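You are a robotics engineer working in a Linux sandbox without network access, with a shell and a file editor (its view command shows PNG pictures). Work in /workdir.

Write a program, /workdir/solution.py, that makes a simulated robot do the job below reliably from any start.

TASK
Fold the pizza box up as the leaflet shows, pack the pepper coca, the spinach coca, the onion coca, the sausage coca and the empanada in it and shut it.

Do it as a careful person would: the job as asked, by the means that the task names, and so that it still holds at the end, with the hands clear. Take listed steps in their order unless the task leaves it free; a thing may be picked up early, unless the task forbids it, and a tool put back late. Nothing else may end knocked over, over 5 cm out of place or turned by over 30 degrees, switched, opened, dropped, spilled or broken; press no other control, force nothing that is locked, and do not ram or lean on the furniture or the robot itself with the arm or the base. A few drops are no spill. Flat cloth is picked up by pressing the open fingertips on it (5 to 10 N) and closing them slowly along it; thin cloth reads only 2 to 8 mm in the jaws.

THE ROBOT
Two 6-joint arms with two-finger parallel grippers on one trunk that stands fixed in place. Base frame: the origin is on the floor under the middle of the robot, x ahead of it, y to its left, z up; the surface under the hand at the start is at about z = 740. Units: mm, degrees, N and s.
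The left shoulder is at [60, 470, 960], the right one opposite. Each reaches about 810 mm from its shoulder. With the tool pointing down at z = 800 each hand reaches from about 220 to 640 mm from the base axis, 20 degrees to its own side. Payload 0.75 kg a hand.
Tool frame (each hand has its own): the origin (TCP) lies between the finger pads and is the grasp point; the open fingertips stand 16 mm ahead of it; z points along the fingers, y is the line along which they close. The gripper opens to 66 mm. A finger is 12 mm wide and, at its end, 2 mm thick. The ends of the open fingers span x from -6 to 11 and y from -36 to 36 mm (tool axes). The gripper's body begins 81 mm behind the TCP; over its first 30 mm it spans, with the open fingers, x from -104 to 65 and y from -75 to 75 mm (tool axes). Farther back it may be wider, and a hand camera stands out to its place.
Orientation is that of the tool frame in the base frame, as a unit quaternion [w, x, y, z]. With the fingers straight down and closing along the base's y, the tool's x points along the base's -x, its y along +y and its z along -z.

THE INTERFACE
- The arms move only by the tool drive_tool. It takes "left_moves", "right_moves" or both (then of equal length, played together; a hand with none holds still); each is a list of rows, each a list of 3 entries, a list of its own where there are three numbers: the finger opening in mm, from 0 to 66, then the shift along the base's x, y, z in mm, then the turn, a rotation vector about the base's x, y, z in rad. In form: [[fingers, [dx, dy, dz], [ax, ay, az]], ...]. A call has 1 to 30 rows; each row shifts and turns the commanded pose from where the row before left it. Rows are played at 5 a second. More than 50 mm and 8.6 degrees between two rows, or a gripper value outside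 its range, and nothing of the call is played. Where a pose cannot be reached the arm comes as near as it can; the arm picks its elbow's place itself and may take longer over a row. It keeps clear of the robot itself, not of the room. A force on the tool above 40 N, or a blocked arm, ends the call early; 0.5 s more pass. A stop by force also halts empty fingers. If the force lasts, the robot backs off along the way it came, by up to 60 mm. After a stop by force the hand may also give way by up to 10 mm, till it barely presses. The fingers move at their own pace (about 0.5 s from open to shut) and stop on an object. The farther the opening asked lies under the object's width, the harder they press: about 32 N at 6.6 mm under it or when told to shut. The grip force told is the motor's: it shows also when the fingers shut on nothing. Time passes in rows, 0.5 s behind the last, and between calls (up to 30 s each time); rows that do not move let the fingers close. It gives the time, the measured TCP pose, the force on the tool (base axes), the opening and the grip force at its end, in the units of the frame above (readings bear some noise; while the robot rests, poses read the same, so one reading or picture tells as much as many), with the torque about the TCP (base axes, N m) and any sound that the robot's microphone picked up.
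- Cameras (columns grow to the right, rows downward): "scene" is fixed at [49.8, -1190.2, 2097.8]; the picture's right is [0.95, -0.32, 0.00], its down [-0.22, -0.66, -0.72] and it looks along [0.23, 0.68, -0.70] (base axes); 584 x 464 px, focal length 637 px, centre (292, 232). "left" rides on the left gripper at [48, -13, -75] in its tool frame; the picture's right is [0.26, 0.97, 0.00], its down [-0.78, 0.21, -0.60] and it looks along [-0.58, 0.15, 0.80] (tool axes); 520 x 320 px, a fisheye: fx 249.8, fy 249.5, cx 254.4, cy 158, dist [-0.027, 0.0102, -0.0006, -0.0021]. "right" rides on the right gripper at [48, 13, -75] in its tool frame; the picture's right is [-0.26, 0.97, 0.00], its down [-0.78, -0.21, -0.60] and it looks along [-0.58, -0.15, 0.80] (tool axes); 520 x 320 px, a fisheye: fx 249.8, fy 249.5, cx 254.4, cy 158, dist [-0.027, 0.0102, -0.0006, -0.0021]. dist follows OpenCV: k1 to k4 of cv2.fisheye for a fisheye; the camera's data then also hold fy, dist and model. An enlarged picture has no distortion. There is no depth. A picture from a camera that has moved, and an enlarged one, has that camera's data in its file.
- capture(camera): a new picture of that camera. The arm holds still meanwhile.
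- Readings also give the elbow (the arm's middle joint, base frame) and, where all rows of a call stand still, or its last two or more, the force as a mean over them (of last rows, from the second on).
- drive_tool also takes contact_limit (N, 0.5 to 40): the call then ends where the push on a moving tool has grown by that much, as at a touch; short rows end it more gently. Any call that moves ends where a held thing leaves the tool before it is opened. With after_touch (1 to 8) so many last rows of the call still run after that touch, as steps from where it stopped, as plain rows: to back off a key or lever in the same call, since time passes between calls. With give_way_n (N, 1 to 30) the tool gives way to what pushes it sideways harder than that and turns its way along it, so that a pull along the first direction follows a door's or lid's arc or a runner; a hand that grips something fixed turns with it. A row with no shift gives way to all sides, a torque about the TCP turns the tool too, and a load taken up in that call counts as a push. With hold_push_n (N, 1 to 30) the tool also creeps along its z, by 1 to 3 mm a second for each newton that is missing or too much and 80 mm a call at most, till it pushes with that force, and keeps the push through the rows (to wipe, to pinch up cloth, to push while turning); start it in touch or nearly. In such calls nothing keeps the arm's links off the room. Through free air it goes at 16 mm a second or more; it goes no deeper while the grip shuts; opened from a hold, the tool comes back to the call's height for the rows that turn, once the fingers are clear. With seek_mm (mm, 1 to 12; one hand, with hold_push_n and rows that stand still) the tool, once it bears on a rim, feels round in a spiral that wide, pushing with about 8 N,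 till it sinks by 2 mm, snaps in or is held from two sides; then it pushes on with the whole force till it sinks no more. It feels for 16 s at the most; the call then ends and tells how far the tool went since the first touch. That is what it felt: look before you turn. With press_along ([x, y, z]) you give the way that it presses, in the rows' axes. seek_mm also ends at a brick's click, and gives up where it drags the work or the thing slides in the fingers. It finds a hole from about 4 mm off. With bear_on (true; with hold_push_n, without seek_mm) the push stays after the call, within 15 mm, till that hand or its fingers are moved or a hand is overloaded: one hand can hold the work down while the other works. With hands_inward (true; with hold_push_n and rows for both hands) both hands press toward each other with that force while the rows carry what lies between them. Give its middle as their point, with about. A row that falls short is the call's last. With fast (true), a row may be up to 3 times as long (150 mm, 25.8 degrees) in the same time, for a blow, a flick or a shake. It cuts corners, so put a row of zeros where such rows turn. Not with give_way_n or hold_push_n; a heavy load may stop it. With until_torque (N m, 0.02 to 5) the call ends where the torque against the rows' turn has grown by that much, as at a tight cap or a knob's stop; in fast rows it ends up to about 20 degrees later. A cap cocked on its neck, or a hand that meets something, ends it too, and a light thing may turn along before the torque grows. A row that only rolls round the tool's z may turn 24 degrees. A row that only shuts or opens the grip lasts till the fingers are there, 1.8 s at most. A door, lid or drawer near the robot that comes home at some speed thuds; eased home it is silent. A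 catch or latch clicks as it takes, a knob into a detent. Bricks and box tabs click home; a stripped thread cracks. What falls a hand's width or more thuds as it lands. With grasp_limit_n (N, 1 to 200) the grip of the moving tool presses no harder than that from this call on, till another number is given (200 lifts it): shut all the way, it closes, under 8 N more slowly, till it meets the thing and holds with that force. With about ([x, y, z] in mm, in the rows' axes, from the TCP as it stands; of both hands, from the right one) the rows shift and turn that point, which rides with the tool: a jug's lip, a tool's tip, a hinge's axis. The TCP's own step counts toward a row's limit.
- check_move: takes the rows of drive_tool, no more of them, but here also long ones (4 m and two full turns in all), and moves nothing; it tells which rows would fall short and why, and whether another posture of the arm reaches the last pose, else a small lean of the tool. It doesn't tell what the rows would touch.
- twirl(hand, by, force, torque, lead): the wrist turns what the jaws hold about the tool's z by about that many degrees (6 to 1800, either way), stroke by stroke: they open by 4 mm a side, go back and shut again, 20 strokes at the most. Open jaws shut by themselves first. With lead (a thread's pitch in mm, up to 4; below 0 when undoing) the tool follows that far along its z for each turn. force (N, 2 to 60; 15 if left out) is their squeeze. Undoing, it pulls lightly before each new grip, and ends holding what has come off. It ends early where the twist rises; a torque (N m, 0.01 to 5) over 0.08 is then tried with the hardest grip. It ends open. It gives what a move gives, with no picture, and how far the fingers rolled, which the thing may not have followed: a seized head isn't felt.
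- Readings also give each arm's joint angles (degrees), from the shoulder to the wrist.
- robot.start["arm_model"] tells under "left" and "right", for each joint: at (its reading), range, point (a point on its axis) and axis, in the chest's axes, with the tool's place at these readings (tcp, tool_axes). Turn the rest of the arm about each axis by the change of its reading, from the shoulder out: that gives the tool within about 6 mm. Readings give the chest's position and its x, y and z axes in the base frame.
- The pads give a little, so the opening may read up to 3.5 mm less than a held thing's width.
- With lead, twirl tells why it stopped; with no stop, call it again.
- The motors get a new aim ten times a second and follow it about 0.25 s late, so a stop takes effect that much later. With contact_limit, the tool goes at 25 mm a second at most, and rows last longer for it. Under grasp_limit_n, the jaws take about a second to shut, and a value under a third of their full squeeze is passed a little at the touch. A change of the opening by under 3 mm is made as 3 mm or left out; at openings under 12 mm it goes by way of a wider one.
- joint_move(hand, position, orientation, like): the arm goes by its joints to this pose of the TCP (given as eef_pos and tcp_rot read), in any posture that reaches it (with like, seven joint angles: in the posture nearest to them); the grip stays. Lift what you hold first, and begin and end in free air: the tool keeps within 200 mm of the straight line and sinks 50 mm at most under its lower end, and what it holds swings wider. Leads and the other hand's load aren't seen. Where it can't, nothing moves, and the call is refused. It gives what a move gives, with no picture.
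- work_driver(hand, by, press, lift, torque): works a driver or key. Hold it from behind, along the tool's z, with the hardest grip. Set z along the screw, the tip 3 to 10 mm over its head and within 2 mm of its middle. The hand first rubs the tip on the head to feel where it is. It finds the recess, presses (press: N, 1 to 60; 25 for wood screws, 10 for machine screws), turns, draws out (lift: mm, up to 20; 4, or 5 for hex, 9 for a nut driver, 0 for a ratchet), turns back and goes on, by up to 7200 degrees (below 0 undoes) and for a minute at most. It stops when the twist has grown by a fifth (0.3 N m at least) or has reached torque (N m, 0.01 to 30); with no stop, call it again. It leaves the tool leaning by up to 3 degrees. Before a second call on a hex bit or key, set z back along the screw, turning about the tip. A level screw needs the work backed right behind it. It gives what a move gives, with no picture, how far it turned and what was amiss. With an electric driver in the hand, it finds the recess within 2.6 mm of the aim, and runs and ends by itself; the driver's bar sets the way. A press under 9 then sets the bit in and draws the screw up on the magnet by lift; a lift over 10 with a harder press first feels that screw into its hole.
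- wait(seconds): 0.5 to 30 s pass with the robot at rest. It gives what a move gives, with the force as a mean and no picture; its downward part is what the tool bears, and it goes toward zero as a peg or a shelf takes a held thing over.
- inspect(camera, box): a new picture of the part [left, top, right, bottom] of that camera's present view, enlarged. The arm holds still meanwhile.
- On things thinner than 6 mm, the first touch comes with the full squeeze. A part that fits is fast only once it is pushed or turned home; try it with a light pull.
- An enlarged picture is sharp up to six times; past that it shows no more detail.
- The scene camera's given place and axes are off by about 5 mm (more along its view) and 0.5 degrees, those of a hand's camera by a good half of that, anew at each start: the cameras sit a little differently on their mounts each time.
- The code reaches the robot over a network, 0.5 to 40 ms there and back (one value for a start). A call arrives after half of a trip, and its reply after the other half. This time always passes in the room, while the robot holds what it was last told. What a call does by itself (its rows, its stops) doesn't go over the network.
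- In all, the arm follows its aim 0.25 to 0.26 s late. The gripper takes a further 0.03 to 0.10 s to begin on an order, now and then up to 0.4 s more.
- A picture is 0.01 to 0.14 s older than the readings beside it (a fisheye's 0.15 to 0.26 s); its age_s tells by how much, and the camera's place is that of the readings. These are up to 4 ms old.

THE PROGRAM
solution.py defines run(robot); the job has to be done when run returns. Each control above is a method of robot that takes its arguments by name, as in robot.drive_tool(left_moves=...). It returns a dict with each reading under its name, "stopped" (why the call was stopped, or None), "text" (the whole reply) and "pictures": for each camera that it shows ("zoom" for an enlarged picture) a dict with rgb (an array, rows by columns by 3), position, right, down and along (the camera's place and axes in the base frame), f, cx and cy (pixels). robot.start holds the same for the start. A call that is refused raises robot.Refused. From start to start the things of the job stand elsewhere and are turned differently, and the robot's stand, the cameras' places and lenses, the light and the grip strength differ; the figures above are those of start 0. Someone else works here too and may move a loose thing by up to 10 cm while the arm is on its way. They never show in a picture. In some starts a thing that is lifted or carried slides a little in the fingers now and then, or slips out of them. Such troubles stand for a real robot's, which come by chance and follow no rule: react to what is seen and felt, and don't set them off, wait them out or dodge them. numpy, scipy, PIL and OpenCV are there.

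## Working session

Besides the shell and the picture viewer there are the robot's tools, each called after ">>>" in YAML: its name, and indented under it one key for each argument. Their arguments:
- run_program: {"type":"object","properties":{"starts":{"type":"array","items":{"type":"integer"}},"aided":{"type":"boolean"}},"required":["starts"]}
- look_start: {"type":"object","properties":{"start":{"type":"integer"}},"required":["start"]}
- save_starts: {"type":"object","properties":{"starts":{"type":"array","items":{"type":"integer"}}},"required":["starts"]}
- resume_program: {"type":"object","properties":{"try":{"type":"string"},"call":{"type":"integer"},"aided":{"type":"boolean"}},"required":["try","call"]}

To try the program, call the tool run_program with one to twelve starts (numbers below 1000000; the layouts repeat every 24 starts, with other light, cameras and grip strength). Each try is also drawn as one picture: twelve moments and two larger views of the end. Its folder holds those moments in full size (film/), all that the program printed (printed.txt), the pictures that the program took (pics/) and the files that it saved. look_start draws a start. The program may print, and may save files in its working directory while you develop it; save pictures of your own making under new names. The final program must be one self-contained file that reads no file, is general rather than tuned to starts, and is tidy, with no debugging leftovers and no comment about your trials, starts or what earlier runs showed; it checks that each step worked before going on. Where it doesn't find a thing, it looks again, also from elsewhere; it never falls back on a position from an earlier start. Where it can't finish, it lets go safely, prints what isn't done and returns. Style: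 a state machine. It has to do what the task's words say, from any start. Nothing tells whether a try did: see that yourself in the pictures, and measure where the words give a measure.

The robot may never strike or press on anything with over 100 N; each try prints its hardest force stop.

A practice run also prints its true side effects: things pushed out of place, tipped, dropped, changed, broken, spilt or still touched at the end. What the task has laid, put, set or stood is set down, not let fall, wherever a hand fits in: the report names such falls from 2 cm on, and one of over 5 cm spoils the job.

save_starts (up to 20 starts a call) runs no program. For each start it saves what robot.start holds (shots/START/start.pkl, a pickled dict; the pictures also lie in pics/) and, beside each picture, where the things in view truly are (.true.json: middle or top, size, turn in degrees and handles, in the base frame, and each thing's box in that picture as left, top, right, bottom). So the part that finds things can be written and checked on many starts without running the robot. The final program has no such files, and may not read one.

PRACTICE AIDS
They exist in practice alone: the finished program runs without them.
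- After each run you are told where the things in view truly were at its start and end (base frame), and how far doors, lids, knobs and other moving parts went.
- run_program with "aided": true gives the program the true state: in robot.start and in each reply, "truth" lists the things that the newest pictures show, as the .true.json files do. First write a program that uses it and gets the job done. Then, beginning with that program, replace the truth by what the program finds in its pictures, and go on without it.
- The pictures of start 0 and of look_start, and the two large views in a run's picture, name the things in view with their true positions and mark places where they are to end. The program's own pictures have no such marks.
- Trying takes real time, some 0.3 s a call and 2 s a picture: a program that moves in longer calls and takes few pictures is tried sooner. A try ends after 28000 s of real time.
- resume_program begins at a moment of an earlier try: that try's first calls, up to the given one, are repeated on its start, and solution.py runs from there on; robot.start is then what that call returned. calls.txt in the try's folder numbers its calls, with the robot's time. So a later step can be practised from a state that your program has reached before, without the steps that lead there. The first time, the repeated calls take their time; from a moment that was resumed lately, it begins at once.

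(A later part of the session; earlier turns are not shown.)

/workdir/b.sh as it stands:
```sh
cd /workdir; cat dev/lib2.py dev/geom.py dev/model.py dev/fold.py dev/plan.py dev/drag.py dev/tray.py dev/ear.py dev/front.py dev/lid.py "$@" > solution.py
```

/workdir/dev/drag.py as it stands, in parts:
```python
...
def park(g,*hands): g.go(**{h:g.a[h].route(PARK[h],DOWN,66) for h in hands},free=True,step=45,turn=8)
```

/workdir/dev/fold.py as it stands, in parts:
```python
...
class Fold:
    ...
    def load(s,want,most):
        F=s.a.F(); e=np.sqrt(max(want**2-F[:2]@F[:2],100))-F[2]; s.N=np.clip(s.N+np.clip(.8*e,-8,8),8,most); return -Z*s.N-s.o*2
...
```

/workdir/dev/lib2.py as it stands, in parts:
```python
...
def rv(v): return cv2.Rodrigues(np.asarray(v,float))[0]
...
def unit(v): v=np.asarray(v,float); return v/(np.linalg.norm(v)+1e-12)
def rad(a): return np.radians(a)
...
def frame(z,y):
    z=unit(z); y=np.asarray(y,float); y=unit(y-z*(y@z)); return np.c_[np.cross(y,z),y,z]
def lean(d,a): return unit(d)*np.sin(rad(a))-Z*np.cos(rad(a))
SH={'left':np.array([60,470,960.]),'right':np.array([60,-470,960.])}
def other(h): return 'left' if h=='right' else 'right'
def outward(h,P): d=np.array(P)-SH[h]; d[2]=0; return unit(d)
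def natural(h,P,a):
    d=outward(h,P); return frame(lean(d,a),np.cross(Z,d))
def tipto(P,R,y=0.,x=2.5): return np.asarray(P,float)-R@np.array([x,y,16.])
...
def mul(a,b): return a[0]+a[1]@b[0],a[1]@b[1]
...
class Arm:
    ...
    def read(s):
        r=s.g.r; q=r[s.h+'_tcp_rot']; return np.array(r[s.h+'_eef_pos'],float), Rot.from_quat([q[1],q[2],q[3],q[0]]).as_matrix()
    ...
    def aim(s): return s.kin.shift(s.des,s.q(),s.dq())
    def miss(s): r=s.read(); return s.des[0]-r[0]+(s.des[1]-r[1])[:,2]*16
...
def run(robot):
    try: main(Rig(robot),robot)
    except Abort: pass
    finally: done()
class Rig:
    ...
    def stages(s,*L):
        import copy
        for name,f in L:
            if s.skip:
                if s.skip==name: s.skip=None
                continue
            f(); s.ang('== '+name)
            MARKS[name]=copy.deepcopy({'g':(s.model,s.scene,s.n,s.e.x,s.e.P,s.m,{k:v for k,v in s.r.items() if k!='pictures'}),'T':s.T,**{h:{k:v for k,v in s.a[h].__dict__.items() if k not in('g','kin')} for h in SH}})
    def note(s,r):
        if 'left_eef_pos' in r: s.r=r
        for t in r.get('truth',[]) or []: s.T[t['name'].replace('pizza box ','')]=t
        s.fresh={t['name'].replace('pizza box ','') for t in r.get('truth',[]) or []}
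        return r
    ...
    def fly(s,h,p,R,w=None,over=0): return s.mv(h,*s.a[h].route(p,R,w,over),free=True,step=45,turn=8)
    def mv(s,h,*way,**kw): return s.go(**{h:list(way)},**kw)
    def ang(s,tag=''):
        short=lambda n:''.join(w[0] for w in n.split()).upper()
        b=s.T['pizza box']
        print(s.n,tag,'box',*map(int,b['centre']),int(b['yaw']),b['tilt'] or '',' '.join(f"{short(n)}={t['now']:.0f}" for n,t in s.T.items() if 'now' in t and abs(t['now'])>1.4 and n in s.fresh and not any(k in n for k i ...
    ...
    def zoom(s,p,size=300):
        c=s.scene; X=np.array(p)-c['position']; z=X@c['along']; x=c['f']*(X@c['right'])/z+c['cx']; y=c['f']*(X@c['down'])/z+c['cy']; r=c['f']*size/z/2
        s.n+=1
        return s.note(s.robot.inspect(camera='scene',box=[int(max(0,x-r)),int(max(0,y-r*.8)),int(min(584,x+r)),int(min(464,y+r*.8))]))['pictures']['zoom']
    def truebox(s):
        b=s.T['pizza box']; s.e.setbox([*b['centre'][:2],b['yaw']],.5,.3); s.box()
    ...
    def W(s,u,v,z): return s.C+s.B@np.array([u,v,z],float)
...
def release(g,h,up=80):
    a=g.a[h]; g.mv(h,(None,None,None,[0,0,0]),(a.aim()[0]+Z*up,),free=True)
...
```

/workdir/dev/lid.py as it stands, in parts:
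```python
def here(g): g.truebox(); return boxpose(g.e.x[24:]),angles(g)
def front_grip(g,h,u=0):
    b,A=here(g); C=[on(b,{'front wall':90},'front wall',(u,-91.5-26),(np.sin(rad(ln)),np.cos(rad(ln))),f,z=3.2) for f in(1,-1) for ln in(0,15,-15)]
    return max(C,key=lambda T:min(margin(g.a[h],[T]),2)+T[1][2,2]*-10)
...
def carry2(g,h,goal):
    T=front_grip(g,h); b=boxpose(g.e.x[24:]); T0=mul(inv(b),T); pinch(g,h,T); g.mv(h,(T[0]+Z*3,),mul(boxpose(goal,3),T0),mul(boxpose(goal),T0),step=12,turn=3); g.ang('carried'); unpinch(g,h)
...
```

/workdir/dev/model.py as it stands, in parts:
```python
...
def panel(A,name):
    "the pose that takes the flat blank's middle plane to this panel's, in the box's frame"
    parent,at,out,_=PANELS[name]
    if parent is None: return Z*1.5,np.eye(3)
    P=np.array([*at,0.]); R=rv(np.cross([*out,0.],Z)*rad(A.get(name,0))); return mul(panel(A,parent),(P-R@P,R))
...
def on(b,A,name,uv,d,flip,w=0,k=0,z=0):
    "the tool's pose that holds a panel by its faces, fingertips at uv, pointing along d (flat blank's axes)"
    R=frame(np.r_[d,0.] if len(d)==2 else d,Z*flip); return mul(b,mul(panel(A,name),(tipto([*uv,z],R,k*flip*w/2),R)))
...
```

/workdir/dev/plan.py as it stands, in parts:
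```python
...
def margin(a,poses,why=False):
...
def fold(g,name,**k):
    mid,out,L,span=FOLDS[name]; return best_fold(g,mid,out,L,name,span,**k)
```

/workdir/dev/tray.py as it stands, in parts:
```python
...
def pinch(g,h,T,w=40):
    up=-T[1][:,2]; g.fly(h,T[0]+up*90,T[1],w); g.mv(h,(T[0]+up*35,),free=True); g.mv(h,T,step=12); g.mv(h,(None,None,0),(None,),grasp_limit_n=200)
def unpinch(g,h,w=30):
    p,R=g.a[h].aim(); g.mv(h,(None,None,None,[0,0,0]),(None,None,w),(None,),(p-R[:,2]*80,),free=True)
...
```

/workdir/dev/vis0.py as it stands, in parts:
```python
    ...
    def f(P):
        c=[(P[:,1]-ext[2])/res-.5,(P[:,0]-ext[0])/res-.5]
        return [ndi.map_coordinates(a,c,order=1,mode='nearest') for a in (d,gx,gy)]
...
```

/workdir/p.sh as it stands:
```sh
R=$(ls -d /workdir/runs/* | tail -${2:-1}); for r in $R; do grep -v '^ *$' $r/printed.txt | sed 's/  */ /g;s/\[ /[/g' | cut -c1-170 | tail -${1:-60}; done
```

View /workdir/runs/063_start21/film.png

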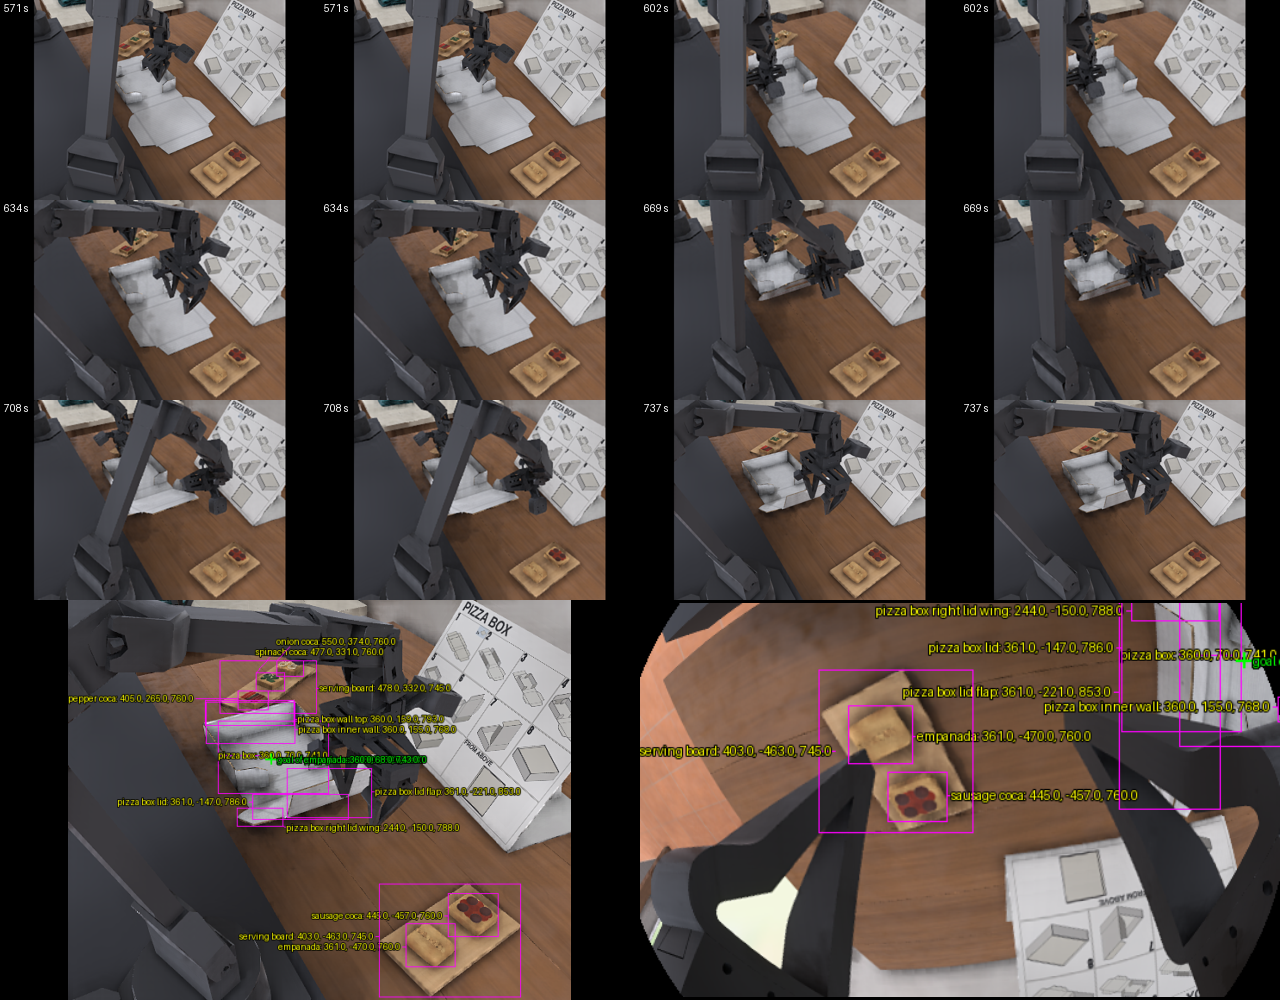

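View /workdir/start0/pics/000_scene.png

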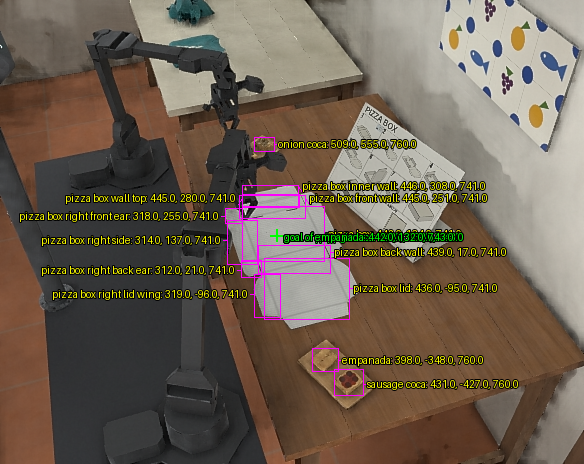

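```bash
cd /workdir; cat dev/lg.py; python3 - <<'E'
import pickle,numpy as np
LOG,PICS=pickle.load(open('runs/063_start21/log.pkl','rb'))
print(len(LOG))
for i,(r,st) in enumerate(LOG):
    T={t['name'].replace('pizza box ',''):t for t in r.get('truth',[])}
    if i in(8,):print(list(T))
    print(i,r['time'],[ (n,T[n].get('now'),T[n]['centre']) for n in ('back wall','lid','lid flap') if n in T],np.round(r['right_eef_pos']),r['right_width'])
E
```

```text
import pickle,sys,glob,numpy as np
exec(open('dev/lib2.py').read())
d=sorted(glob.glob('runs/*'))[-1] if len(sys.argv)<5 else 'runs/'+sys.argv[4]
L,P=pickle.load(open(d+'/log.pkl','rb')); h=sys.argv[1]
for i,(r,c) in enumerate(L):
    q=np.array(r[h+'_joint angles'])[[0,1,3,4,5,6]]
    if int(sys.argv[2])<=i<int(sys.argv[3]):
        k=r[h+'_tcp_rot']; R=Rot.from_quat([*k[1:],k[0]]).as_matrix(); e=diff(c[h][1],(np.array(r[h+'_eef_pos']),R))
        print(i,np.round(r[h+'_eef_pos']),'miss',e[:3].round(),np.degrees(e[3:]).round(),'F',np.round(r[h+'_contact_force']),'q',q.round(),'w',r[h+'_width'],r[h+'_grip_force'],'STOP' if r['stopped'] else '')
56
0 626.9 [] [ 297. -372.  966.] 66.0
1 627.8 [] [ 297. -372.  966.] 66.0
2 629.3 [] [ 296. -372.  966.] 66.0
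3 630.5 [] [ 296. -372.  966.] 66.0
4 631.6 [] [ 296. -373.  966.] 66.0
5 633.9 [] [ 296. -373.  966.] 66.0
6 638.9 [] [ 296. -373.  966.] 66.0
7 639.8 [] [ 296. -373.  966.] 66.0
['pizza box', 'pepper coca', 'inside', 'spinach coca', 'onion coca', 'sausage coca', 'empanada', 'wall top', 'front wall', 'inner wall', 'right front ear', 'left front ear', 'right side', 'left side', 'left back ear', 'right back ear']
8 641.0 [] [ 296. -373.  966.] 66.0
9 642.1 [] [ 296. -373.  966.] 66.0
10 644.2 [] [ 296. -373.  966.] 66.0
11 646.1 [] [ 296. -373.  966.] 66.0
12 649.3 [('lid', 0.0, [360.0, -160.0, 741.0]), ('lid flap', 0.1, [359.0, -267.0, 742.0])] [ 370. -291.  846.] 66.0
13 650.2 [('lid', 0.0, [360.0, -160.0, 741.0]), ('lid flap', 0.1, [359.0, -267.0, 742.0])] [ 369. -294.  791.] 66.0
14 651.1 [('lid', 0.0, [360.0, -160.0, 741.0]), ('lid flap', 0.1, [359.0, -267.0, 742.0])] [ 370. -295.  782.] 66.0
15 652.3 [('lid', 0.0, [360.0, -160.0, 741.0]), ('lid flap', 0.1, [359.0, -267.0, 742.0])] [ 370. -295.  782.] 66.0
16 653.2 [('lid', 0.0, [360.0, -160.0, 741.0]), ('lid flap', 0.1, [359.0, -267.0, 742.0])] [ 371. -296.  782.] 66.0
17 654.6 [('lid', 0.0, [360.0, -160.0, 741.0]), ('lid flap', 0.1, [359.0, -267.0, 742.0])] [ 371. -296.  782.] 66.0
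18 655.7 [('lid', -0.0, [360.0, -159.0, 741.0]), ('lid flap', 0.1, [359.0, -267.0, 742.0])] [ 371. -296.  782.] 66.0
19 657.2 [('lid', -4.4, [362.0, -152.0, 790.0]), ('lid flap', 0.1, [362.0, -259.0, 793.0])] [ 372. -296.  782.] 66.0
20 659.0 [('lid', -3.6, [362.0, -151.0, 795.0]), ('lid flap', 0.1, [363.0, -259.0, 803.0])] [ 372. -277.  808.] 66.0
21 660.3 [('lid', -1.3, [362.0, -152.0, 788.0]), ('lid flap', 17.6, [362.0, -258.0, 803.0])] [ 372. -276.  809.] 2.8
22 662.2 [('lid', 7.9, [362.0, -155.0, 771.0]), ('lid flap', 12.4, [362.0, -258.0, 802.0])] [ 372. -276.  808.] 2.1
23 664.4 [('lid', 36.1, [363.0, -120.0, 837.0]), ('lid flap', -1.8, [363.0, -184.0, 924.0])] [ 369. -195.  938.] 2.1
24 666.7 [('lid', 80.3, [367.0, -47.0, 872.0]), ('lid flap', -10.0, [367.0, -25.0, 977.0])] [365. -24. 990.] 2.3
25 669.2 [('lid', 38.3, [364.0, -130.0, 825.0]), ('lid flap', -3.6, [365.0, -205.0, 903.0])] [ 373. -219.  916.] 2.1
26 671.2 [('lid flap', -0.2, [364.0, -241.0, 837.0])] [ 370. -276.  968.] 29.9
27 673.3 [('lid flap', -0.2, [364.0, -241.0, 837.0])] [ 243. -250.  881.] 36.1
28 674.3 [('lid flap', -0.2, [364.0, -241.0, 837.0])] [ 242. -225.  854.] 36.1
29 675.7 [('lid flap', -0.2, [364.0, -245.0, 830.0])] [ 243. -197.  834.] 36.1
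30 676.8 [('lid flap', -0.2, [364.0, -245.0, 830.0])] [ 243. -197.  833.] 0.0
31 679.3 [('lid', 27.2, [363.0, -149.0, 781.0])] [ 253. -183.  852.] 0.0
32 681.9 [('lid', 27.2, [363.0, -149.0, 781.0]), ('lid flap', -0.2, [364.0, -245.0, 830.0])] [ 275. -179.  856.] 0.0
33 684.4 [('lid', 27.2, [363.0, -149.0, 781.0]), ('lid flap', -0.2, [364.0, -245.0, 830.0])] [ 296. -188.  845.] 0.0
34 687.8 [('lid', 27.2, [363.0, -149.0, 781.0]), ('lid flap', -0.2, [364.0, -245.0, 830.0])] [ 274. -178.  859.] 0.0
35 689.6 [('lid flap', -0.2, [364.0, -245.0, 830.0])] [ 271. -229.  906.] 26.0
36 693.1 [('lid flap', -0.2, [364.0, -245.0, 830.0])] [ 516. -268.  841.] 36.1
37 694.0 [('lid flap', -0.2, [364.0, -245.0, 830.0])] [ 510. -236.  833.] 36.1
38 695.4 [('lid flap', -0.2, [364.0, -245.0, 830.0])] [ 501. -209.  817.] 36.1
39 696.5 [('lid flap', -0.2, [364.0, -245.0, 829.0])] [ 501. -209.  816.] 2.1
40 699.0 [('lid', 27.8, [363.0, -148.0, 782.0]), ('lid flap', -0.2, [364.0, -244.0, 832.0])] [ 490. -198.  837.] 2.3
41 701.7 [('lid', 28.4, [361.0, -148.0, 783.0]), ('lid flap', -0.2, [361.0, -243.0, 834.0])] [ 462. -198.  844.] 2.1
42 704.2 [('lid', 20.7, [359.0, -152.0, 780.0]), ('lid flap', -14.3, [359.0, -253.0, 816.0])] [ 441. -216.  824.] 4.4
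43 707.5 [('lid', 27.2, [359.0, -149.0, 782.0]), ('lid flap', -2.1, [359.0, -245.0, 830.0])] [ 466. -198.  843.] 2.1
44 709.3 [('lid flap', -2.1, [359.0, -245.0, 829.0])] [ 469. -247.  892.] 26.0
45 713.7 [('lid', 27.2, [359.0, -149.0, 781.0]), ('lid flap', -2.0, [359.0, -245.0, 829.0])] [ 340. -327.  868.] 36.1
46 714.6 [('lid', 27.2, [359.0, -149.0, 781.0]), ('lid flap', -2.0, [359.0, -245.0, 829.0])] [ 348. -300.  846.] 36.1
47 716.0 [('lid', 27.2, [359.0, -149.0, 781.0]), ('lid flap', -2.0, [359.0, -245.0, 829.0])] [ 362. -269.  834.] 36.1
48 717.1 [('lid', 27.6, [359.0, -149.0, 782.0]), ('lid flap', -1.9, [359.0, -245.0, 831.0])] [ 363. -269.  834.] 2.1
49 719.7 [('lid', 27.2, [359.0, -149.0, 781.0]), ('lid flap', 48.3, [358.0, -232.0, 841.0])] [ 355. -238.  854.] 2.3
50 722.2 [('lid', 43.2, [360.0, -130.0, 813.0]), ('lid flap', 94.8, [360.0, -170.0, 890.0])] [ 352. -167.  889.] 2.1
51 723.8 [('lid', 47.3, [361.0, -123.0, 820.0]), ('lid flap', 114.4, [361.0, -154.0, 894.0])] [ 358. -152.  888.] 2.1
52 727.1 [('lid', 31.3, [361.0, -147.0, 787.0]), ('lid flap', 64.3, [361.0, -218.0, 852.0])] [ 353. -220.  862.] 2.1
53 728.9 [('lid', 31.3, [361.0, -147.0, 787.0]), ('lid flap', 57.4, [361.0, -221.0, 853.0])] [ 328. -214.  925.] 26.0
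54 731.0 [('lid', 31.3, [361.0, -147.0, 786.0]), ('lid flap', 57.4, [361.0, -221.0, 853.0])] [ 328. -214.  926.] 26.0
55 737.2 [('lid', 31.3, [361.0, -147.0, 786.0]), ('lid flap', 57.4, [361.0, -221.0, 853.0])] [ 298. -372.  963.] 66.0
```

```bash
cd /workdir
cat > dev/e31.py <<'E'
HOME=np.array([382,70,180.])
def tfold(g,name,goal,enough):
    g.truebox(); f,m=fold(g,name,say=True); a=f.run(goal,enough); park(g,f.h)
def main(g,robot):
    g.mute=(' ear','side','wall')
    g.stages(('moved',0),('moved2',lambda:(carry2(g,'left',HOME),park(g,'left'))),
      ('wing1',lambda:tfold(g,'left lid wing',168,84)),('wing2',lambda:tfold(g,'right lid wing',168,84)),('flap',lambda:tfold(g,'lid flap',110,45)),('pic',lambda:g.zoom(g.W(0,100,50),450)))
    print(' '*700)
RESUME=('063_start21','moved')
E
sh b.sh dev/e31.py
```

```text
(no output)
```

>>> resume_program:
  try: "063_start21"
  call: 344
  aided: true

```text
start 21: the program ran to its end; ended at 1033 s after 248 calls; force stops 5, the hardest at 40 N; side effects: none; picture: runs/064_start21/film.png
truly, at the start (base frame, mm): pizza box middle [376.0, 18.0, 741.0], turned 171.0 degrees; pepper coca middle [400.0, 286.0, 760.0], turned -65.0 degrees; pizza box inside top [376.0, 17.0, 743.0], turned 171.0 degrees; spinach coca middle [473.0, 328.0, 760.0], turned -66.0 degrees; onion coca middle [547.0, 371.0, 760.0], turned -56.0 degrees; sausage coca middle [445.0, -457.0, 760.0], turned 99.0 degrees; empanada middle [361.0, -470.0, 760.0], turned 102.0 degrees; pizza box back wall middle [359.0, -98.0, 741.0], turned to -0.0 degrees (shut 90.0, open 0.0); pizza box lid middle [342.0, -208.0, 741.0], turned to 0.0 degrees (shut 90.0, open 0.0); pizza box right back ear middle [233.0, -78.0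, 741.0], turned to 0.0 degrees (shut 90.0, open 0.0); pizza box right lid wing middle [226.0, -194.0, 741.0], turned to 0.0 degrees (shut 90.0, open 0.0); pizza box right front ear middle [268.0, 153.0, 741.0], turned to -0.0 degrees (shut 90.0, open 0.0); pizza box left back ear middle [485.0, -116.0, 741.0], turned to 0.0 degrees (shut 90.0, open 0.0); pizza box left lid wing middle [458.0, -229.0, 741.0], turned to 0.0 degrees (shut 90.0, open 0.0); pizza box front wall middle [394.0, 134.0, 741.0], turned to -0.0 degrees (shut 90.0, open 0.0); pizza box wall top middle [398.0, 163.0, 741.0], turned to -0.0 degrees (shut 90.0, open 0.0)
truly, at the end (base frame, mm): pizza box middle [414.0, 173.0, 742.0], turned 180.0 degrees; pepper coca middle [393.0, 313.0, 760.0], turned -80.0 degrees; pizza box inside top [414.0, 171.0, 743.0], turned 180.0 degrees; spinach coca middle [473.0, 357.0, 760.0], turned -76.0 degrees; onion coca middle [553.0, 388.0, 760.0], turned -67.0 degrees; sausage coca middle [445.0, -457.0, 760.0], turned 99.0 degrees; empanada middle [361.0, -470.0, 760.0], turned 102.0 degrees; pizza box wall top middle [414.0, 261.0, 793.0], turned to 82.0 degrees (shut 90.0, open 0.0); pizza box front wall middle [414.0, 264.0, 767.0], turned to 89.5 degrees (shut 90.0, open 0.0); pizza box inner wall middle [414.0, 257.0, 768.0], turned to 97.1 degrees (shut 90.0, open 0.0); serving board middle [403.0, -463.0, 745.0], turned 99.0 degrees; serving board middle [474.0, 363.0, 745.0], turned -71.0 degrees; pizza box right side middle [313.0, 173.0, 767.0], turned to 91.2 degrees (shut 90.0, open 0.0); pizza box left front ear middle [486.0, 261.0, 767.0], turned to 89.6 degrees (shut 90.0, open 0.0); pizza box lid flap middle [413.0, -152.0, 761.0],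 turned to 65.0 degrees (shut 90.0, open 0.0); pizza box left side middle [515.0, 172.0, 767.0], turned to 89.9 degrees (shut 90.0, open 0.0)
truly, parts that move: pizza box back wall turns from 90 (shut) to 0 (open) degrees: -0 at the start, -0.5 to -0 on the way, -0 at the end; pizza box lid turns from 90 (shut) to 0 (open) degrees: 0 at the start, -0.1 to 0.4 on the way, 0 at the end; pizza box right back ear turns from 90 (shut) to 0 (open) degrees: 0 at the start, 0 to 75.7 on the way, 74.1 at the end; pizza box right lid wing turns from 90 (shut) to 0 (open) degrees: 0 at the start, 0 to 167.2 on the way, 96.4 at the end; pizza box right front ear turns from 90 (shut) to 0 (open) degrees: -0 at the start, -0 to -0 on the way, -0 at the end; pizza box left back ear turns from 90 (shut) to 0 (open) degrees: 0 at the start, 0 to 85.3 on the way, 83.6 at the end; pizza box left lid wing turns from 90 (shut) to 0 (open) degrees: 0 at the start, -0.1 to 172 on the way, 98.6 at the end; pizza box front wall turns from 90 (shut) to 0 (open) degrees: -0 at the start, -0 to 90 on the way, 89.5 at the end
80
!! 577 right row 4 (right hand): the force on the tool passed its limit 
d23
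589 d28 |110 116 28 0 29 r65 414 173 180
591 == flap box 414 173 742 180  LF=65
592 == pic box 414 173 742 180  LF=65
```

```bash
cd /workdir; sh p.sh
```

```text
349 carried box 381 71 741 179 
351 == moved2 box 381 71 741 179 
left lid wing right [-97. 210.] 6 1.2 sing
!! 364 right row 1 (right hand): the force on the tool passed its limit 
d20 | 4 60 13 32 | 9 59 21 31 | 13 59 20 32 | 16 59 20 31 | 19 55 17 26
375 d20 | 0 50 0 32 | 3 40 0 33 r3 386 72 179
391 d20 | 8 60 13 31 | 12 59 21 33 | 17 59 21 30 | 20 58 20 31 | 22 53 11 24 | 22 46 9 29 | 27 41 14 28 | 34 39 18 27 r12 387 74 174
(left tool)
403 d21 |72 53 42 7 28 r23 390 79 171
415 d23 |125 25 12 0 27 r25 394 81 171
427 d24 |125 115 12 0 27 r61 402 81 168
440 d41 |169 172 12 0 30 r99 416 76 169
442 == wing1 box 416 76 742 169 LLW=99
right lid wing right [97. 210.] 6 0.6 platform
460 d20 | 3 55 11 26 | 8 52 13 25 | 11 52 21 31 | 14 52 20 32 | 18 52 20 31 | 21 48 17 29 | 24 43 13 31 | 31 40 18 31 r11 418 81 173
471 d21 |71 49 40 0 35 r24 422 74 177
!! 475 right row 3 (right hand): the force on the tool passed its limit 
d24
!! 482 right row 4 (right hand): the force on the tool passed its limit 
d24
!! 490 right row 5 (right hand): the force on the tool passed its limit 
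d23
504 d37 |167 167 14 13 25 r97 429 86 -178
506 == wing2 box 429 86 742 -178 RLW=97
lid flap right [0. 315.6] 6 2.0 shoulder
525 d20 | 3 58 11 26 | 7 58 21 28 | 11 57 21 31 | 13 57 20 34 | 17 57 19 30 | 21 55 17 28 | 24 51 13 32 | 29 44 10 28 | 35 39 14 27 r10 425 100 179
(left tool)
537 d21 |70 58 44 11 34 r27 424 115 178
548 d24 |111 50 38 22 26 r21 419 137 178
560 d23 |111 28 20 0 29 r27 411 150 179
571 d24 |111 51 38 18 29 r23 410 165 180
!! 577 right row 4 (right hand): the force on the tool passed its limit 
d23
589 d28 |110 116 28 0 29 r65 414 173 180
591 == flap box 414 173 742 180 LF=65
592 == pic box 414 173 742 180 LF=65
```

```bash
cd /workdir
cat > dev/shut.py <<'E'
def refresh(g): g.zoom(g.W(0,100,80),620); return here(g)
def pick_R(a,P,Rs):
    "the orientation that is most comfortable along these fingertip places"
    M=[margin(a,[(tipto(p,R),R) for p in P],True) for R in Rs]; i=int(np.argmax([min(m[0],1.5)-k/20 for k,m in enumerate(M)])); print('pick',i,round(M[i][0],1),M[i][1]); return Rs[i]
def hold_base(g,h,uv,N=15):
    P=g.W(*uv,3); d=unit(outward(h,P)+g.V*.5); R=pick_R(g.a[h],[P,P+Z*90],[frame(lean(d,t),np.cross(Z,d))@rv(Z*rad(r)) for t in(25,15,8,35,50) for r in(0,90,-90)]); T=tipto(P,R)
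    g.fly(h,T+Z*110,R,0); g.mv(h,(T+Z*25,),free=True,step=45); g.mv(h,(T+Z*6,),step=10,free=True); g.mv(h,(T,),(None,None,None,-Z*N),step=4)
def raise_by_flap(g,h):
    b,A=refresh(g); a=g.a[h]; f0=A['lid flap']; hold_base(g,other(h),(0,10))
    def held(bw,f,back=0,less=0): return on(b,{'back wall':bw,'lid flap':f0-max(0,bw-30)*.66},'lid flap',(0,337+back),(0,-1),f)
    m,f=max((margin(a,[held(x,f) for x in range(0,91,15)],True),f) for f in(1,-1)); print('raise',m)
    g.fly(h,*held(0,f,70),36); g.mv(h,held(0,f,30),free=True); g.mv(h,held(0,f),step=10); g.mv(h,(None,None,0),(None,))
    for part in ((10,20,30,40),(50,60,70),(80,90,93)): g.mv(h,*[held(x,f) for x in part],step=25); refresh(g); g.ang(f'{a.miss()} {a.F()}')
    g.note(g.robot.wait(seconds=30)); g.n+=1
    g.mv(h,*[held(x,f) for x in(80,70,60,50,40)],step=25); unpinch(g,h,40); release(g,other(h)); park(g,*SH); refresh(g)
def lid_at(b,bw,L,r,off=1.5): p,R=mul(b,panel({'back wall':bw,'lid':L},'lid')); return p+R@[0,142.7+r,-off]
def swing(g,h):
    b,A=refresh(g); a=g.a[h]; H=other(h); pinch(g,H,front_grip(g,H)); g.mv(H,(None,None,None,-Z*6)); b0=A['back wall']
    P=[lid_at(b,b0,0,160,30)]+[lid_at(b,x,0,r) for x,r in zip(np.linspace(b0,90,6),(160,160,150,130,100,80))]+[lid_at(b,90,L,80+L/5) for L in(10,20,30,40,50,56)]
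    R=pick_R(a,P,[frame(lean(-g.V,t),g.U)@rv(Z*rad(r)) for t in(55,60,65) for r in(0,180,90,-90)])
    g.fly(h,tipto(P[0]+g.V*50,R),R,0); g.mv(h,(tipto(P[0],R),),free=True)
    for part in (P[1:7],P[7:10],P[10:]): g.mv(h,*[(tipto(p,R),None,None,-g.V*1.5) for p in part],step=15); refresh(g); g.ang(f'{a.miss()} {a.F()}')
    p,R=g.a[H].aim(); g.mv(H,(None,None,30,[0,0,0]),(None,),(p+Z*25,),(p+Z*30-g.V*80,),free=True); refresh(g)
def tuck(g,h):
    b,A=refresh(g); a=g.a[h]; H=other(h)
    def V(lam,lf,t,f,w=40,up=0,F=None):
        p,R=mul(b,panel({'back wall':88,'lid':92-lam,'lid flap':lf},'lid flap')); R1=frame(lean(g.V,t),g.V*f); return tipto(p+R@[0,315.6+22,-1.5]+Z*up,R1,-f*w/2),R1,w,F
    m,t,f=max((min(margin(a,[V(l,65,t,f) for l in(40,10)]),1.5)-abs(t-20)/20,t,f) for t in(10,15,20,25,30) for f in(1,-1)); print('tuck',m,t,f)
    lam=180-A['back wall']-A['lid']; g.mv(h,(a.aim()[0]+Z*130,),free=True); g.fly(h,*V(lam,45,t,f,60,50)[:3]); g.mv(h,V(lam,45,t,f,60,10),free=True); g.mv(h,V(25,50,t,f,55),V(17,55,t,f,50),step=8); refresh(g); g.ang('H on')
    p,R=g.a[H].aim(); B=tipto(g.W(0,93,25),R); g.mv(H,(p+g.V*40+Z*20,None,None,[0,0,0]),(B+g.V*40+Z*50,),(B+g.V*20,),free=True); g.mv(H,(B,None,None,-g.V*2),step=6); refresh(g); g.ang('backstop')
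    for lam,lf,F in ((17,85,2),(17,112,5),(13,108,5),(9.5,104,5)):
        g.mv(h,V(lam,lf,t,f,38,0,g.V*F),(None,),step=5); refresh(g); g.ang(f'{a.miss()} {a.F()}')
    g.mv(h,V(9.5,80,t,f,50,0,[0,0,0]),(None,)); g.mv(h,(a.aim()[0]+Z*60,),free=True); refresh(g); g.ang('off')
    P=g.W(0,-68,54); R=natural(h,P,5); T=tipto(P,R); g.fly(h,T+Z*70,R,0); g.mv(h,(T,),(None,None,None,-Z*10),step=6); g.ang('pressed'); release(g,h); g.mv(H,(B+g.V*40+Z*20,None,None,[0,0,0]),free=True); park(g,*SH); refresh(g); g.ang('free')
    for k in range(2): g.note(g.robot.wait(seconds=30)); g.n+=1; refresh(g); g.ang('later')
E
cat > dev/e32.py <<'E'
def main(g,robot):
    g.mute=('front',' top','inner')
    g.stages(('flap',0),('moved3',lambda:(carry2(g,'left',(370,70,180)),park(g,'left'))),('raised',lambda:raise_by_flap(g,'right')),('swing',lambda:swing(g,'right')),('tuck',lambda:tuck(g,'left')))
    print(' '*700)
RESUME=('064_start21','flap')
E
sh b.sh dev/shut.py dev/e32.py
```

```text
(no output)
```

>>> resume_program:
  try: "064_start21"
  call: 591
  aided: true

```text
start 21: the program ran to its end; ended at 1122 s after 36 calls; force stops 6, the hardest at 40 N; side effects: coca box front is still touched; coca box inner is still touched; picture: runs/065_start21/film.png
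truly, at the start (base frame, mm): pizza box middle [376.0, 18.0, 741.0], turned 171.0 degrees; pepper coca middle [400.0, 286.0, 760.0], turned -65.0 degrees; pizza box inside top [376.0, 17.0, 743.0], turned 171.0 degrees; spinach coca middle [473.0, 328.0, 760.0], turned -66.0 degrees; onion coca middle [547.0, 371.0, 760.0], turned -56.0 degrees; sausage coca middle [445.0, -457.0, 760.0], turned 99.0 degrees; empanada middle [361.0, -470.0, 760.0], turned 102.0 degrees; pizza box back wall middle [359.0, -98.0, 741.0], turned to -0.0 degrees (shut 90.0, open 0.0); pizza box lid middle [342.0, -208.0, 741.0], turned to 0.0 degrees (shut 90.0, open 0.0); pizza box right back ear middle [233.0, -78.0, 741.0], turned to 0.0 degrees (shut 90.0, open 0.0); pizza box right lid wing middle [226.0, -194.0, 741.0], turned to 0.0 degrees (shut 90.0, open 0.0); pizza box right front ear middle [268.0, 153.0, 741.0], turned to -0.0 degrees (shut 90.0, open 0.0); pizza box left back ear middle [485.0, -116.0, 741.0], turned to 0.0 degrees (shut 90.0, open 0.0); pizza box left lid wing middle [458.0, -229.0, 741.0], turned to 0.0 degrees (shut 90.0, open 0.0); pizza box front wall middle [394.0, 134.0, 741.0], turned to -0.0 degrees (shut 90.0, open 0.0); pizza box wall top middle [398.0, 163.0, 741.0], turned to -0.0 degrees (shut 90.0, open 0.0)
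truly, at the end (base frame, mm): pizza box middle [371.0, 77.0, 742.0], turned -179.0 degrees; pepper coca middle [393.0, 313.0, 760.0], turned -80.0 degrees; pizza box inside top [371.0, 75.0, 743.0], turned -179.0 degrees; spinach coca middle [473.0, 357.0, 760.0], turned -76.0 degrees; onion coca middle [553.0, 388.0, 760.0], turned -67.0 degrees; sausage coca middle [445.0, -457.0, 760.0], turned 99.0 degrees; empanada middle [361.0, -470.0, 760.0], turned 102.0 degrees; pizza box wall top middle [369.0, 165.0, 793.0], turned to 83.6 degrees (shut 90.0, open 0.0); pizza box inner wall middle [369.0, 162.0, 768.0], turned to 96.9 degrees (shut 90.0, open 0.0); pizza box front wall middle [369.0, 168.0, 767.0], turned to 89.6 degrees (shut 90.0, open 0.0); pizza box lid flap middle [377.0, -249.0, 760.0], turned to 62.8 degrees (shut 90.0, open 0.0); pizza box left front ear middle [442.0, 166.0, 767.0], turned to 89.6 degrees (shut 90.0, open 0.0); pizza box right side middle [270.0, 75.0, 767.0], turned to 91.1 degrees (shut 90.0, open 0.0); pizza box lid middle [375.0, -153.0, 741.0], turned to -0.0 degrees (shut 90.0, open 0.0); pizza box left side middle [472.0, 78.0, 767.0], turned to 89.9 degrees (shut 90.0, open 0.0); pizza box right lid wing middle [280.0, -158.0, 761.0], turned to 96.4 degrees (shut 90.0, open 0.0)
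truly, parts that move: pizza box back wall turns from 90 (shut) to 0 (open) degrees: -0 at the start, -0.5 to 3.8 on the way, 0.1 at the end; pizza box lid turns from 90 (shut) to 0 (open) degrees: 0 at the start, -0.1 to 4.4 on the way, -0 at the end; pizza box right back ear turns from 90 (shut) to 0 (open) degrees: 0 at the start, 0 to 75.5 on the way, 74 at the end; pizza box right lid wing turns from 90 (shut) to 0 (open) degrees: 0 at the start, 0 to 167.2 on the way, 96.4 at the end; pizza box right front ear turns from 90 (shut) to 0 (open) degrees: -0 at the start, -0 to -0 on the way, -0 at the end; pizza box left back ear turns from 90 (shut) to 0 (open) degrees: 0 at the start, 0 to 85.2 on the way, 83.5 at the end; pizza box left lid wing turns from 90 (shut) to 0 (open) degrees: 0 at the start, -0.1 to 172 on the way, 98.6 at the end; pizza box front wall turns from 90 (shut) to 0 (open) degrees: -0 at the start, -0 to 89.8 on the way, 89.6 at the end
rt by 23.0 mm and 5.0 degrees)
609 [0. 0. 0.] [-1.  -1.6 -5.7] box 370 75 741 -179  BW=3 L=3 LBE=84 LF=64 RS=91 LS=90
!! short 610 right nd (1 is at the shoulder); short by 30.0 mm and 3.0 degrees)
611 [0. 0. 0.] [ 1.1 -1.4 -4.9] box 370 75 741 -179  BW=4 L=3 LBE=84 LF=63 RS=91 LS=90
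!! short 612 right nd (1 is at the shoulder); short by 31.0 mm and 2.0 degrees)
613 [0. 0. 0.] [ 0.3 -2.6 -4.5] box 371 75 741 -179  BW=4 L=3 LBE=84 LF=64 RS=91 LS=90
!! short 615 right nd (1 is at the shoulder); short by 31.0 mm and 2.0 degrees)
!! short 616 right nd (1 is at the shoulder); short by 10.0 mm and 1.0 degrees)
!! short 618 right nd (1 is at the shoulder); short by 24.0 mm and 0.0 degrees)
resync left [-77.9 308.1  86.2] [ 2.8 17.7 62.1]
619 == raised box 371 75 742 -179  RLW=96 LLW=99 LF=63 RS=91 LS=90
pick 0 -7.3 table
!! 627 right row 24 (right hand): the force on the tool passed its limit
```

```bash
cd /workdir; sh p.sh
```

```text
596 carried box 370 76 741 -180 RBE=74 LBE=84 RS=91 LS=90
598 == moved3 box 370 76 741 -180 RLW=96 LLW=99 LF=65
pick 3 2.5 sing
raise (np.float64(-327.1044044516259), 'reach')
!! short 604 right end (1 is at the shoulder); short by 4.0 mm and 5.0 degrees)
!! short 608 right nd (1 is at the shoulder); short by 23.0 mm and 5.0 degrees)
609 [0. 0. 0.] [-1. -1.6 -5.7] box 370 75 741 -179 BW=3 L=3 LBE=84 LF=64 RS=91 LS=90
!! short 610 right nd (1 is at the shoulder); short by 30.0 mm and 3.0 degrees)
611 [0. 0. 0.] [1.1 -1.4 -4.9] box 370 75 741 -179 BW=4 L=3 LBE=84 LF=63 RS=91 LS=90
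!! short 612 right nd (1 is at the shoulder); short by 31.0 mm and 2.0 degrees)
613 [0. 0. 0.] [0.3 -2.6 -4.5] box 371 75 741 -179 BW=4 L=3 LBE=84 LF=64 RS=91 LS=90
!! short 615 right nd (1 is at the shoulder); short by 31.0 mm and 2.0 degrees)
!! short 616 right nd (1 is at the shoulder); short by 10.0 mm and 1.0 degrees)
!! short 618 right nd (1 is at the shoulder); short by 24.0 mm and 0.0 degrees)
resync left [-77.9 308.1 86.2] [2.8 17.7 62.1]
619 == raised box 371 75 742 -179 RLW=96 LLW=99 LF=63 RS=91 LS=90
pick 0 -7.3 table
!! 627 right row 24 (right hand): the force on the tool passed its limit
```

```bash
cd /workdir; python3 dev/lg.py right 10 22; python3 - <<'E'
import pickle
L,P=pickle.load(open('runs/065_start21/log.pkl','rb'))
for r,c in L:
    for k in r:
        if 'hand out' in k: print(k,r[k])
E
cat dev/fake.py
```

```text
10 [ 296. -370.  969.] miss [2. 1. 0.] [-0. -0. -0.] F [1. 1. 0.] q [ 20. -18. 126.   4.  69.  20.] w 66.0 0.0 
11 [ 363. -292.  968.] miss [0. 0. 0.] [0. 0. 0.] F [-4. -1. -1.] q [ 17.  -3. 115.  27.  64. 175.] w 36.1 0.1 
12 [ 372. -273.  813.] miss [-0.  1. -6.] [1. 1. 1.] F [ 0. -0.  1.] q [ 20.  16. 127.  46.  32. 166.] w 36.1 0.0 
13 [ 371. -260.  776.] miss [ 1. -0.  2.] [ 0. -0.  0.] F [-3. -2.  2.] q [ 22.  23. 126.  52.  29. 160.] w 36.1 0.0 
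14 [ 372. -261.  776.] miss [-0.  1.  3.] [-0. -0. -0.] F [-3. -2.  2.] q [ 22.  23. 126.  53.  29. 159.] w 2.1 22.0 
15 [ 371. -256.  796.] miss [0. 0. 0.] [0. 0. 0.] F [-1. -2. -6.] q [ 24.  20. 124.  39.  31. 174.] w 2.1 21.9 
16 [ 371. -256.  799.] miss [0. 0. 0.] [0. 0. 0.] F [ 1. -1. -5.] q [ 24.  19. 124.  39.  32. 175.] w 2.1 22.1 
17 [ 371. -255.  801.] miss [0. 0. 0.] [0. 0. 0.] F [ 0. -3. -4.] q [ 25.  19. 124.  39.  32. 175.] w 2.1 22.1 
18 [ 373. -254.  805.] miss [0. 0. 0.] [0. 0. 0.] F [ 1. -3. -3.] q [ 25.  18. 124.  38.  32. 176.] w 2.1 22.4 
19 [ 374. -255.  822.] miss [0. 0. 0.] [0. 0. 0.] F [ 5.  3. -4.] q [ 24.  16. 124.  38.  34. 175.] w 40.0 0.1 
20 [ 373. -255.  821.] miss [0. 0. 0.] [-0. -0. -0.] F [ 4.  3. -3.] q [ 24.  16. 124.  38.  34. 175.] w 40.0 0.1 
21 [ 372. -256.  831.] miss [0. 0. 0.] [0. 0. 0.] F [ 3.  2. -4.] q [ 24.  14. 124.  38.  36. 175.] w 66.0 0.0 
right hand out of reach, approached as far as the arm can row 23 (row 23: joint 6 at its end (1 is at the shoulder); short by 4.0 mm and 5.0 degrees)
right hand out of reach, approached as far as the arm can row 2 (row 2: joint 6 at its end (1 is at the shoulder); short by 23.0 mm and 5.0 degrees)
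right hand out of reach, approached as far as the arm can row 1 (row 1: joint 6 at its end (1 is at the shoulder); short by 30.0 mm and 3.0 degrees)
right hand out of reach, approached as far as the arm can row 1 (row 1: joint 6 at its end (1 is at the shoulder); short by 31.0 mm and 2.0 degrees)
right hand out of reach, approached as far as the arm can row 1 (row 1: joint 6 at its end (1 is at the shoulder); short by 31.0 mm and 2.0 degrees)
right hand out of reach, approached as far as the arm can row 4 (row 4: joint 6 at its end (1 is at the shoulder); short by 10.0 mm and 1.0 degrees)
right hand out of reach, approached as far as the arm can row 1 (row 1: joint 6 at its end (1 is at the shoulder); short by 24.0 mm and 0.0 degrees)
import sys,pickle,json
st=int(sys.argv[1]); src=sys.argv[2] if len(sys.argv)>2 else 'solution.py'
G={}; exec(open('/workdir/dev/lib2.py').read(),G); exec(open('/workdir/dev/geom.py').read(),G); globals().update(G)
class Fake:
    class Refused(Exception): pass
    def __init__(s,st):
        s.start=pickle.load(open(f'/workdir/shots/{st}/start.pkl','rb')); T={}
        for c in ['scene','left','right']:
            for t in json.load(open(f'/workdir/shots/{st}/pics/000_{c}.true.json'))['things']: T[t['name']]=t
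        s.start['truth']=list(T.values()); s.k={h:Kin(s.start['arm_model'][h]) for h in SH}; s.q={h:s.k[h].at.copy() for h in SH}
        s.c={h:s.k[h].fk(s.q[h])[:2] for h in SH}; s.w={h:66 for h in SH}; s.n=0
    def reply(s):
        r={'stopped':None,'text':'','truth':s.start['truth'],'pictures':{c:s.start['pictures']['scene'] for c in ('left','right','scene','zoom')}}
        for h in SH:
            p,R,_=s.k[h].fk(s.q[h]); q=Rot.from_matrix(R).as_quat()
            r.update({h+'_eef_pos':p,h+'_tcp_rot':q[[3,0,1,2]],h+'_contact_force':[0,0,0],h+'_width':max(s.w[h],50 if s.w[h]==45 else 0),h+'_grip_force':0,h+'_moment':[0,0,0],h+'_joint angles':np.insert(s.q[h],2,0)})
        return r
    def drive_tool(s,left_moves=None,right_moves=None,**kw):
        s.n+=1; mv={h:m for h,m in (('left',left_moves),('right',right_moves)) if m}; W={}
        def warn(k,v): W[k]=min(W.get(k,1e9),round(float(v)))
        for i in range(len(next(iter(mv.values())))):
            for h,m in mv.items():
                s.w[h]=m[i][0]; s.c[h]=plus(s.c[h],np.r_[m[i][1],m[i][2]]); q,e,_=s.k[h].ik(*s.c[h],s.q[h],60); s.q[h]=q
                if e>1: warn(h+' reach',-e)
                if abs(q[4])<12: warn(h+' singular',abs(q[4]))
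                if q[2]<22: warn(h+' elbow',q[2])
                if max(abs(q[3]),abs(q[5]))>168: warn(h+' roll',175-max(abs(q[3]),abs(q[5])))
            C={h:armcloud(h,s.k[h],s.q[h],s.w[h]) for h in SH}
            d=gap(C['left'],C['right'])
            if d<35: warn('arms',d)
            for h in mv:
                d=platform_gap(C[h])
                if d<12: warn(h+' platform',d)
                z=C[h][240:,2].min()-740
                if z<15: warn(h+' body height',z)
        if W: print('   WARN',s.n,W)
        return s.reply()
    def capture(s,**k): s.n+=1; return s.reply()
    inspect=capture; wait=capture
if __name__=='__main__':
    S={'START':st}; exec(open(src).read(),S); S['done']=lambda:0; S['FAKE']=True
    S['Rig'].ang=lambda *a:0; S['Rig'].look=lambda *a,**k:0; S['FRIC']*=0; S['STIFF']*=1e6
    S['run'](Fake(st))
```

```bash
cd /workdir; python3 - <<'E'
s=open('dev/shut.py').read()
s=s.replace("f0-max(0,bw-30)*.66","f0-max(0,bw-25)*.75").replace("range(0,91,15)","range(0,71,10)").replace("((10,20,30,40),(50,60,70),(80,90,93))","((10,20,30,40),(50,60,70))").replace("for x in(80,70,60,50,40)","for x in(60,50,40,30,22)")
open('dev/shut.py','w').write(s)
E
sed -i "s/('flap',0),('moved3',lambda:(carry2(g,'left',(370,70,180)),park(g,'left'))),/('moved3',0),/; s/RESUME=.*/RESUME=('065_start21','moved3')/" dev/e32.py; sh b.sh dev/shut.py dev/e32.py
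```

```text
(no output)
```

>>> resume_program:
  try: "065_start21"
  call: 598
  aided: true

```text
start 21: the program ran to its end; ended at 1227 s after 66 calls; force stops 0; side effects: none; picture: runs/066_start21/film.png
truly, at the start (base frame, mm): pizza box middle [376.0, 18.0, 741.0], turned 171.0 degrees; pepper coca middle [400.0, 286.0, 760.0], turned -65.0 degrees; pizza box inside top [376.0, 17.0, 743.0], turned 171.0 degrees; spinach coca middle [473.0, 328.0, 760.0], turned -66.0 degrees; onion coca middle [547.0, 371.0, 760.0], turned -56.0 degrees; sausage coca middle [445.0, -457.0, 760.0], turned 99.0 degrees; empanada middle [361.0, -470.0, 760.0], turned 102.0 degrees; pizza box back wall middle [359.0, -98.0, 741.0], turned to -0.0 degrees (shut 90.0, open 0.0); pizza box lid middle [342.0, -208.0, 741.0], turned to 0.0 degrees (shut 90.0, open 0.0); pizza box right back ear middle [233.0, -78.0, 741.0], turned to 0.0 degrees (shut 90.0, open 0.0); pizza box right lid wing middle [226.0, -194.0, 741.0], turned to 0.0 degrees (shut 90.0, open 0.0); pizza box right front ear middle [268.0, 153.0, 741.0], turned to -0.0 degrees (shut 90.0, open 0.0); pizza box left back ear middle [485.0, -116.0, 741.0], turned to 0.0 degrees (shut 90.0, open 0.0); pizza box left lid wing middle [458.0, -229.0, 741.0], turned to 0.0 degrees (shut 90.0, open 0.0); pizza box front wall middle [394.0, 134.0, 741.0], turned to -0.0 degrees (shut 90.0, open 0.0); pizza box wall top middle [398.0, 163.0, 741.0], turned to -0.0 degrees (shut 90.0, open 0.0)
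truly, at the end (base frame, mm): pizza box middle [357.0, 187.0, 741.0], turned -174.0 degrees; pepper coca middle [391.0, 319.0, 760.0], turned -82.0 degrees; pizza box inside top [358.0, 185.0, 743.0], turned -174.0 degrees; spinach coca middle [472.0, 361.0, 760.0], turned -78.0 degrees; onion coca middle [553.0, 390.0, 760.0], turned -69.0 degrees; sausage coca middle [445.0, -457.0, 760.0], turned 99.0 degrees; empanada middle [361.0, -470.0, 760.0], turned 102.0 degrees; pizza box wall top middle [348.0, 275.0, 793.0], turned to 81.6 degrees (shut 90.0, open 0.0); pizza box front wall middle [348.0, 278.0, 767.0], turned to 89.5 degrees (shut 90.0, open 0.0); pizza box inner wall middle [349.0, 271.0, 768.0], turned to 97.5 degrees (shut 90.0, open 0.0); serving board middle [403.0, -463.0, 745.0], turned 99.0 degrees; serving board middle [473.0, 367.0, 745.0], turned -73.0 degrees; pizza box right side middle [256.0, 176.0, 767.0], turned to 88.8 degrees (shut 90.0, open 0.0); pizza box lid flap middle [368.0, 81.0, 945.0], turned to 60.2 degrees (shut 90.0, open 0.0); pizza box right lid wing middle [274.0, 66.0, 852.0], turned to 96.5 degrees (shut 90.0, open 0.0); pizza box right back ear middle [293.0, 95.0, 768.0], turned to 96.7 degrees (shut 90.0, open 0.0)
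truly, parts that move: pizza box back wall turns from 90 (shut) to 0 (open) degrees: -0 at the start, -0 to 62.5 on the way, 25.6 at the end; pizza box lid turns from 90 (shut) to 0 (open) degrees: 0 at the start, 0 to 122.7 on the way, 68.5 at the end; pizza box right back ear turns from 90 (shut) to 0 (open) degrees: 0 at the start, 0 to 165.5 on the way, 96.7 at the end; pizza box right lid wing turns from 90 (shut) to 0 (open) degrees: 0 at the start, 0 to 107.3 on the way, 96.5 at the end; pizza box right front ear turns from 90 (shut) to 0 (open) degrees: -0 at the start, -0 to -0 on the way, -0 at the end; pizza box left back ear turns from 90 (shut) to 0 (open) degrees: 0 at the start, 0 to 164.1 on the way, 96.4 at the end; pizza box left lid wing turns from 90 (shut) to 0 (open) degrees: 0 at the start, 0 to 107.5 on the way, 99.2 at the end; pizza box front wall turns from 90 (shut) to 0 (open) degrees: -0 at the start, -0 to 89.8 on the way, 89.5 at the end
RLW=96 LF=60 RS=89 LS=89
662 later box 357 187 741 -174  RLW=96 LF=60 RS=89 LS=89
664 later box 357 187 741 -174  RLW=96 LF=60 RS=89 LS=89
664 == tuck box 357 187 741 -174  RLW=96 LF=60 RS=89 LS=89
```

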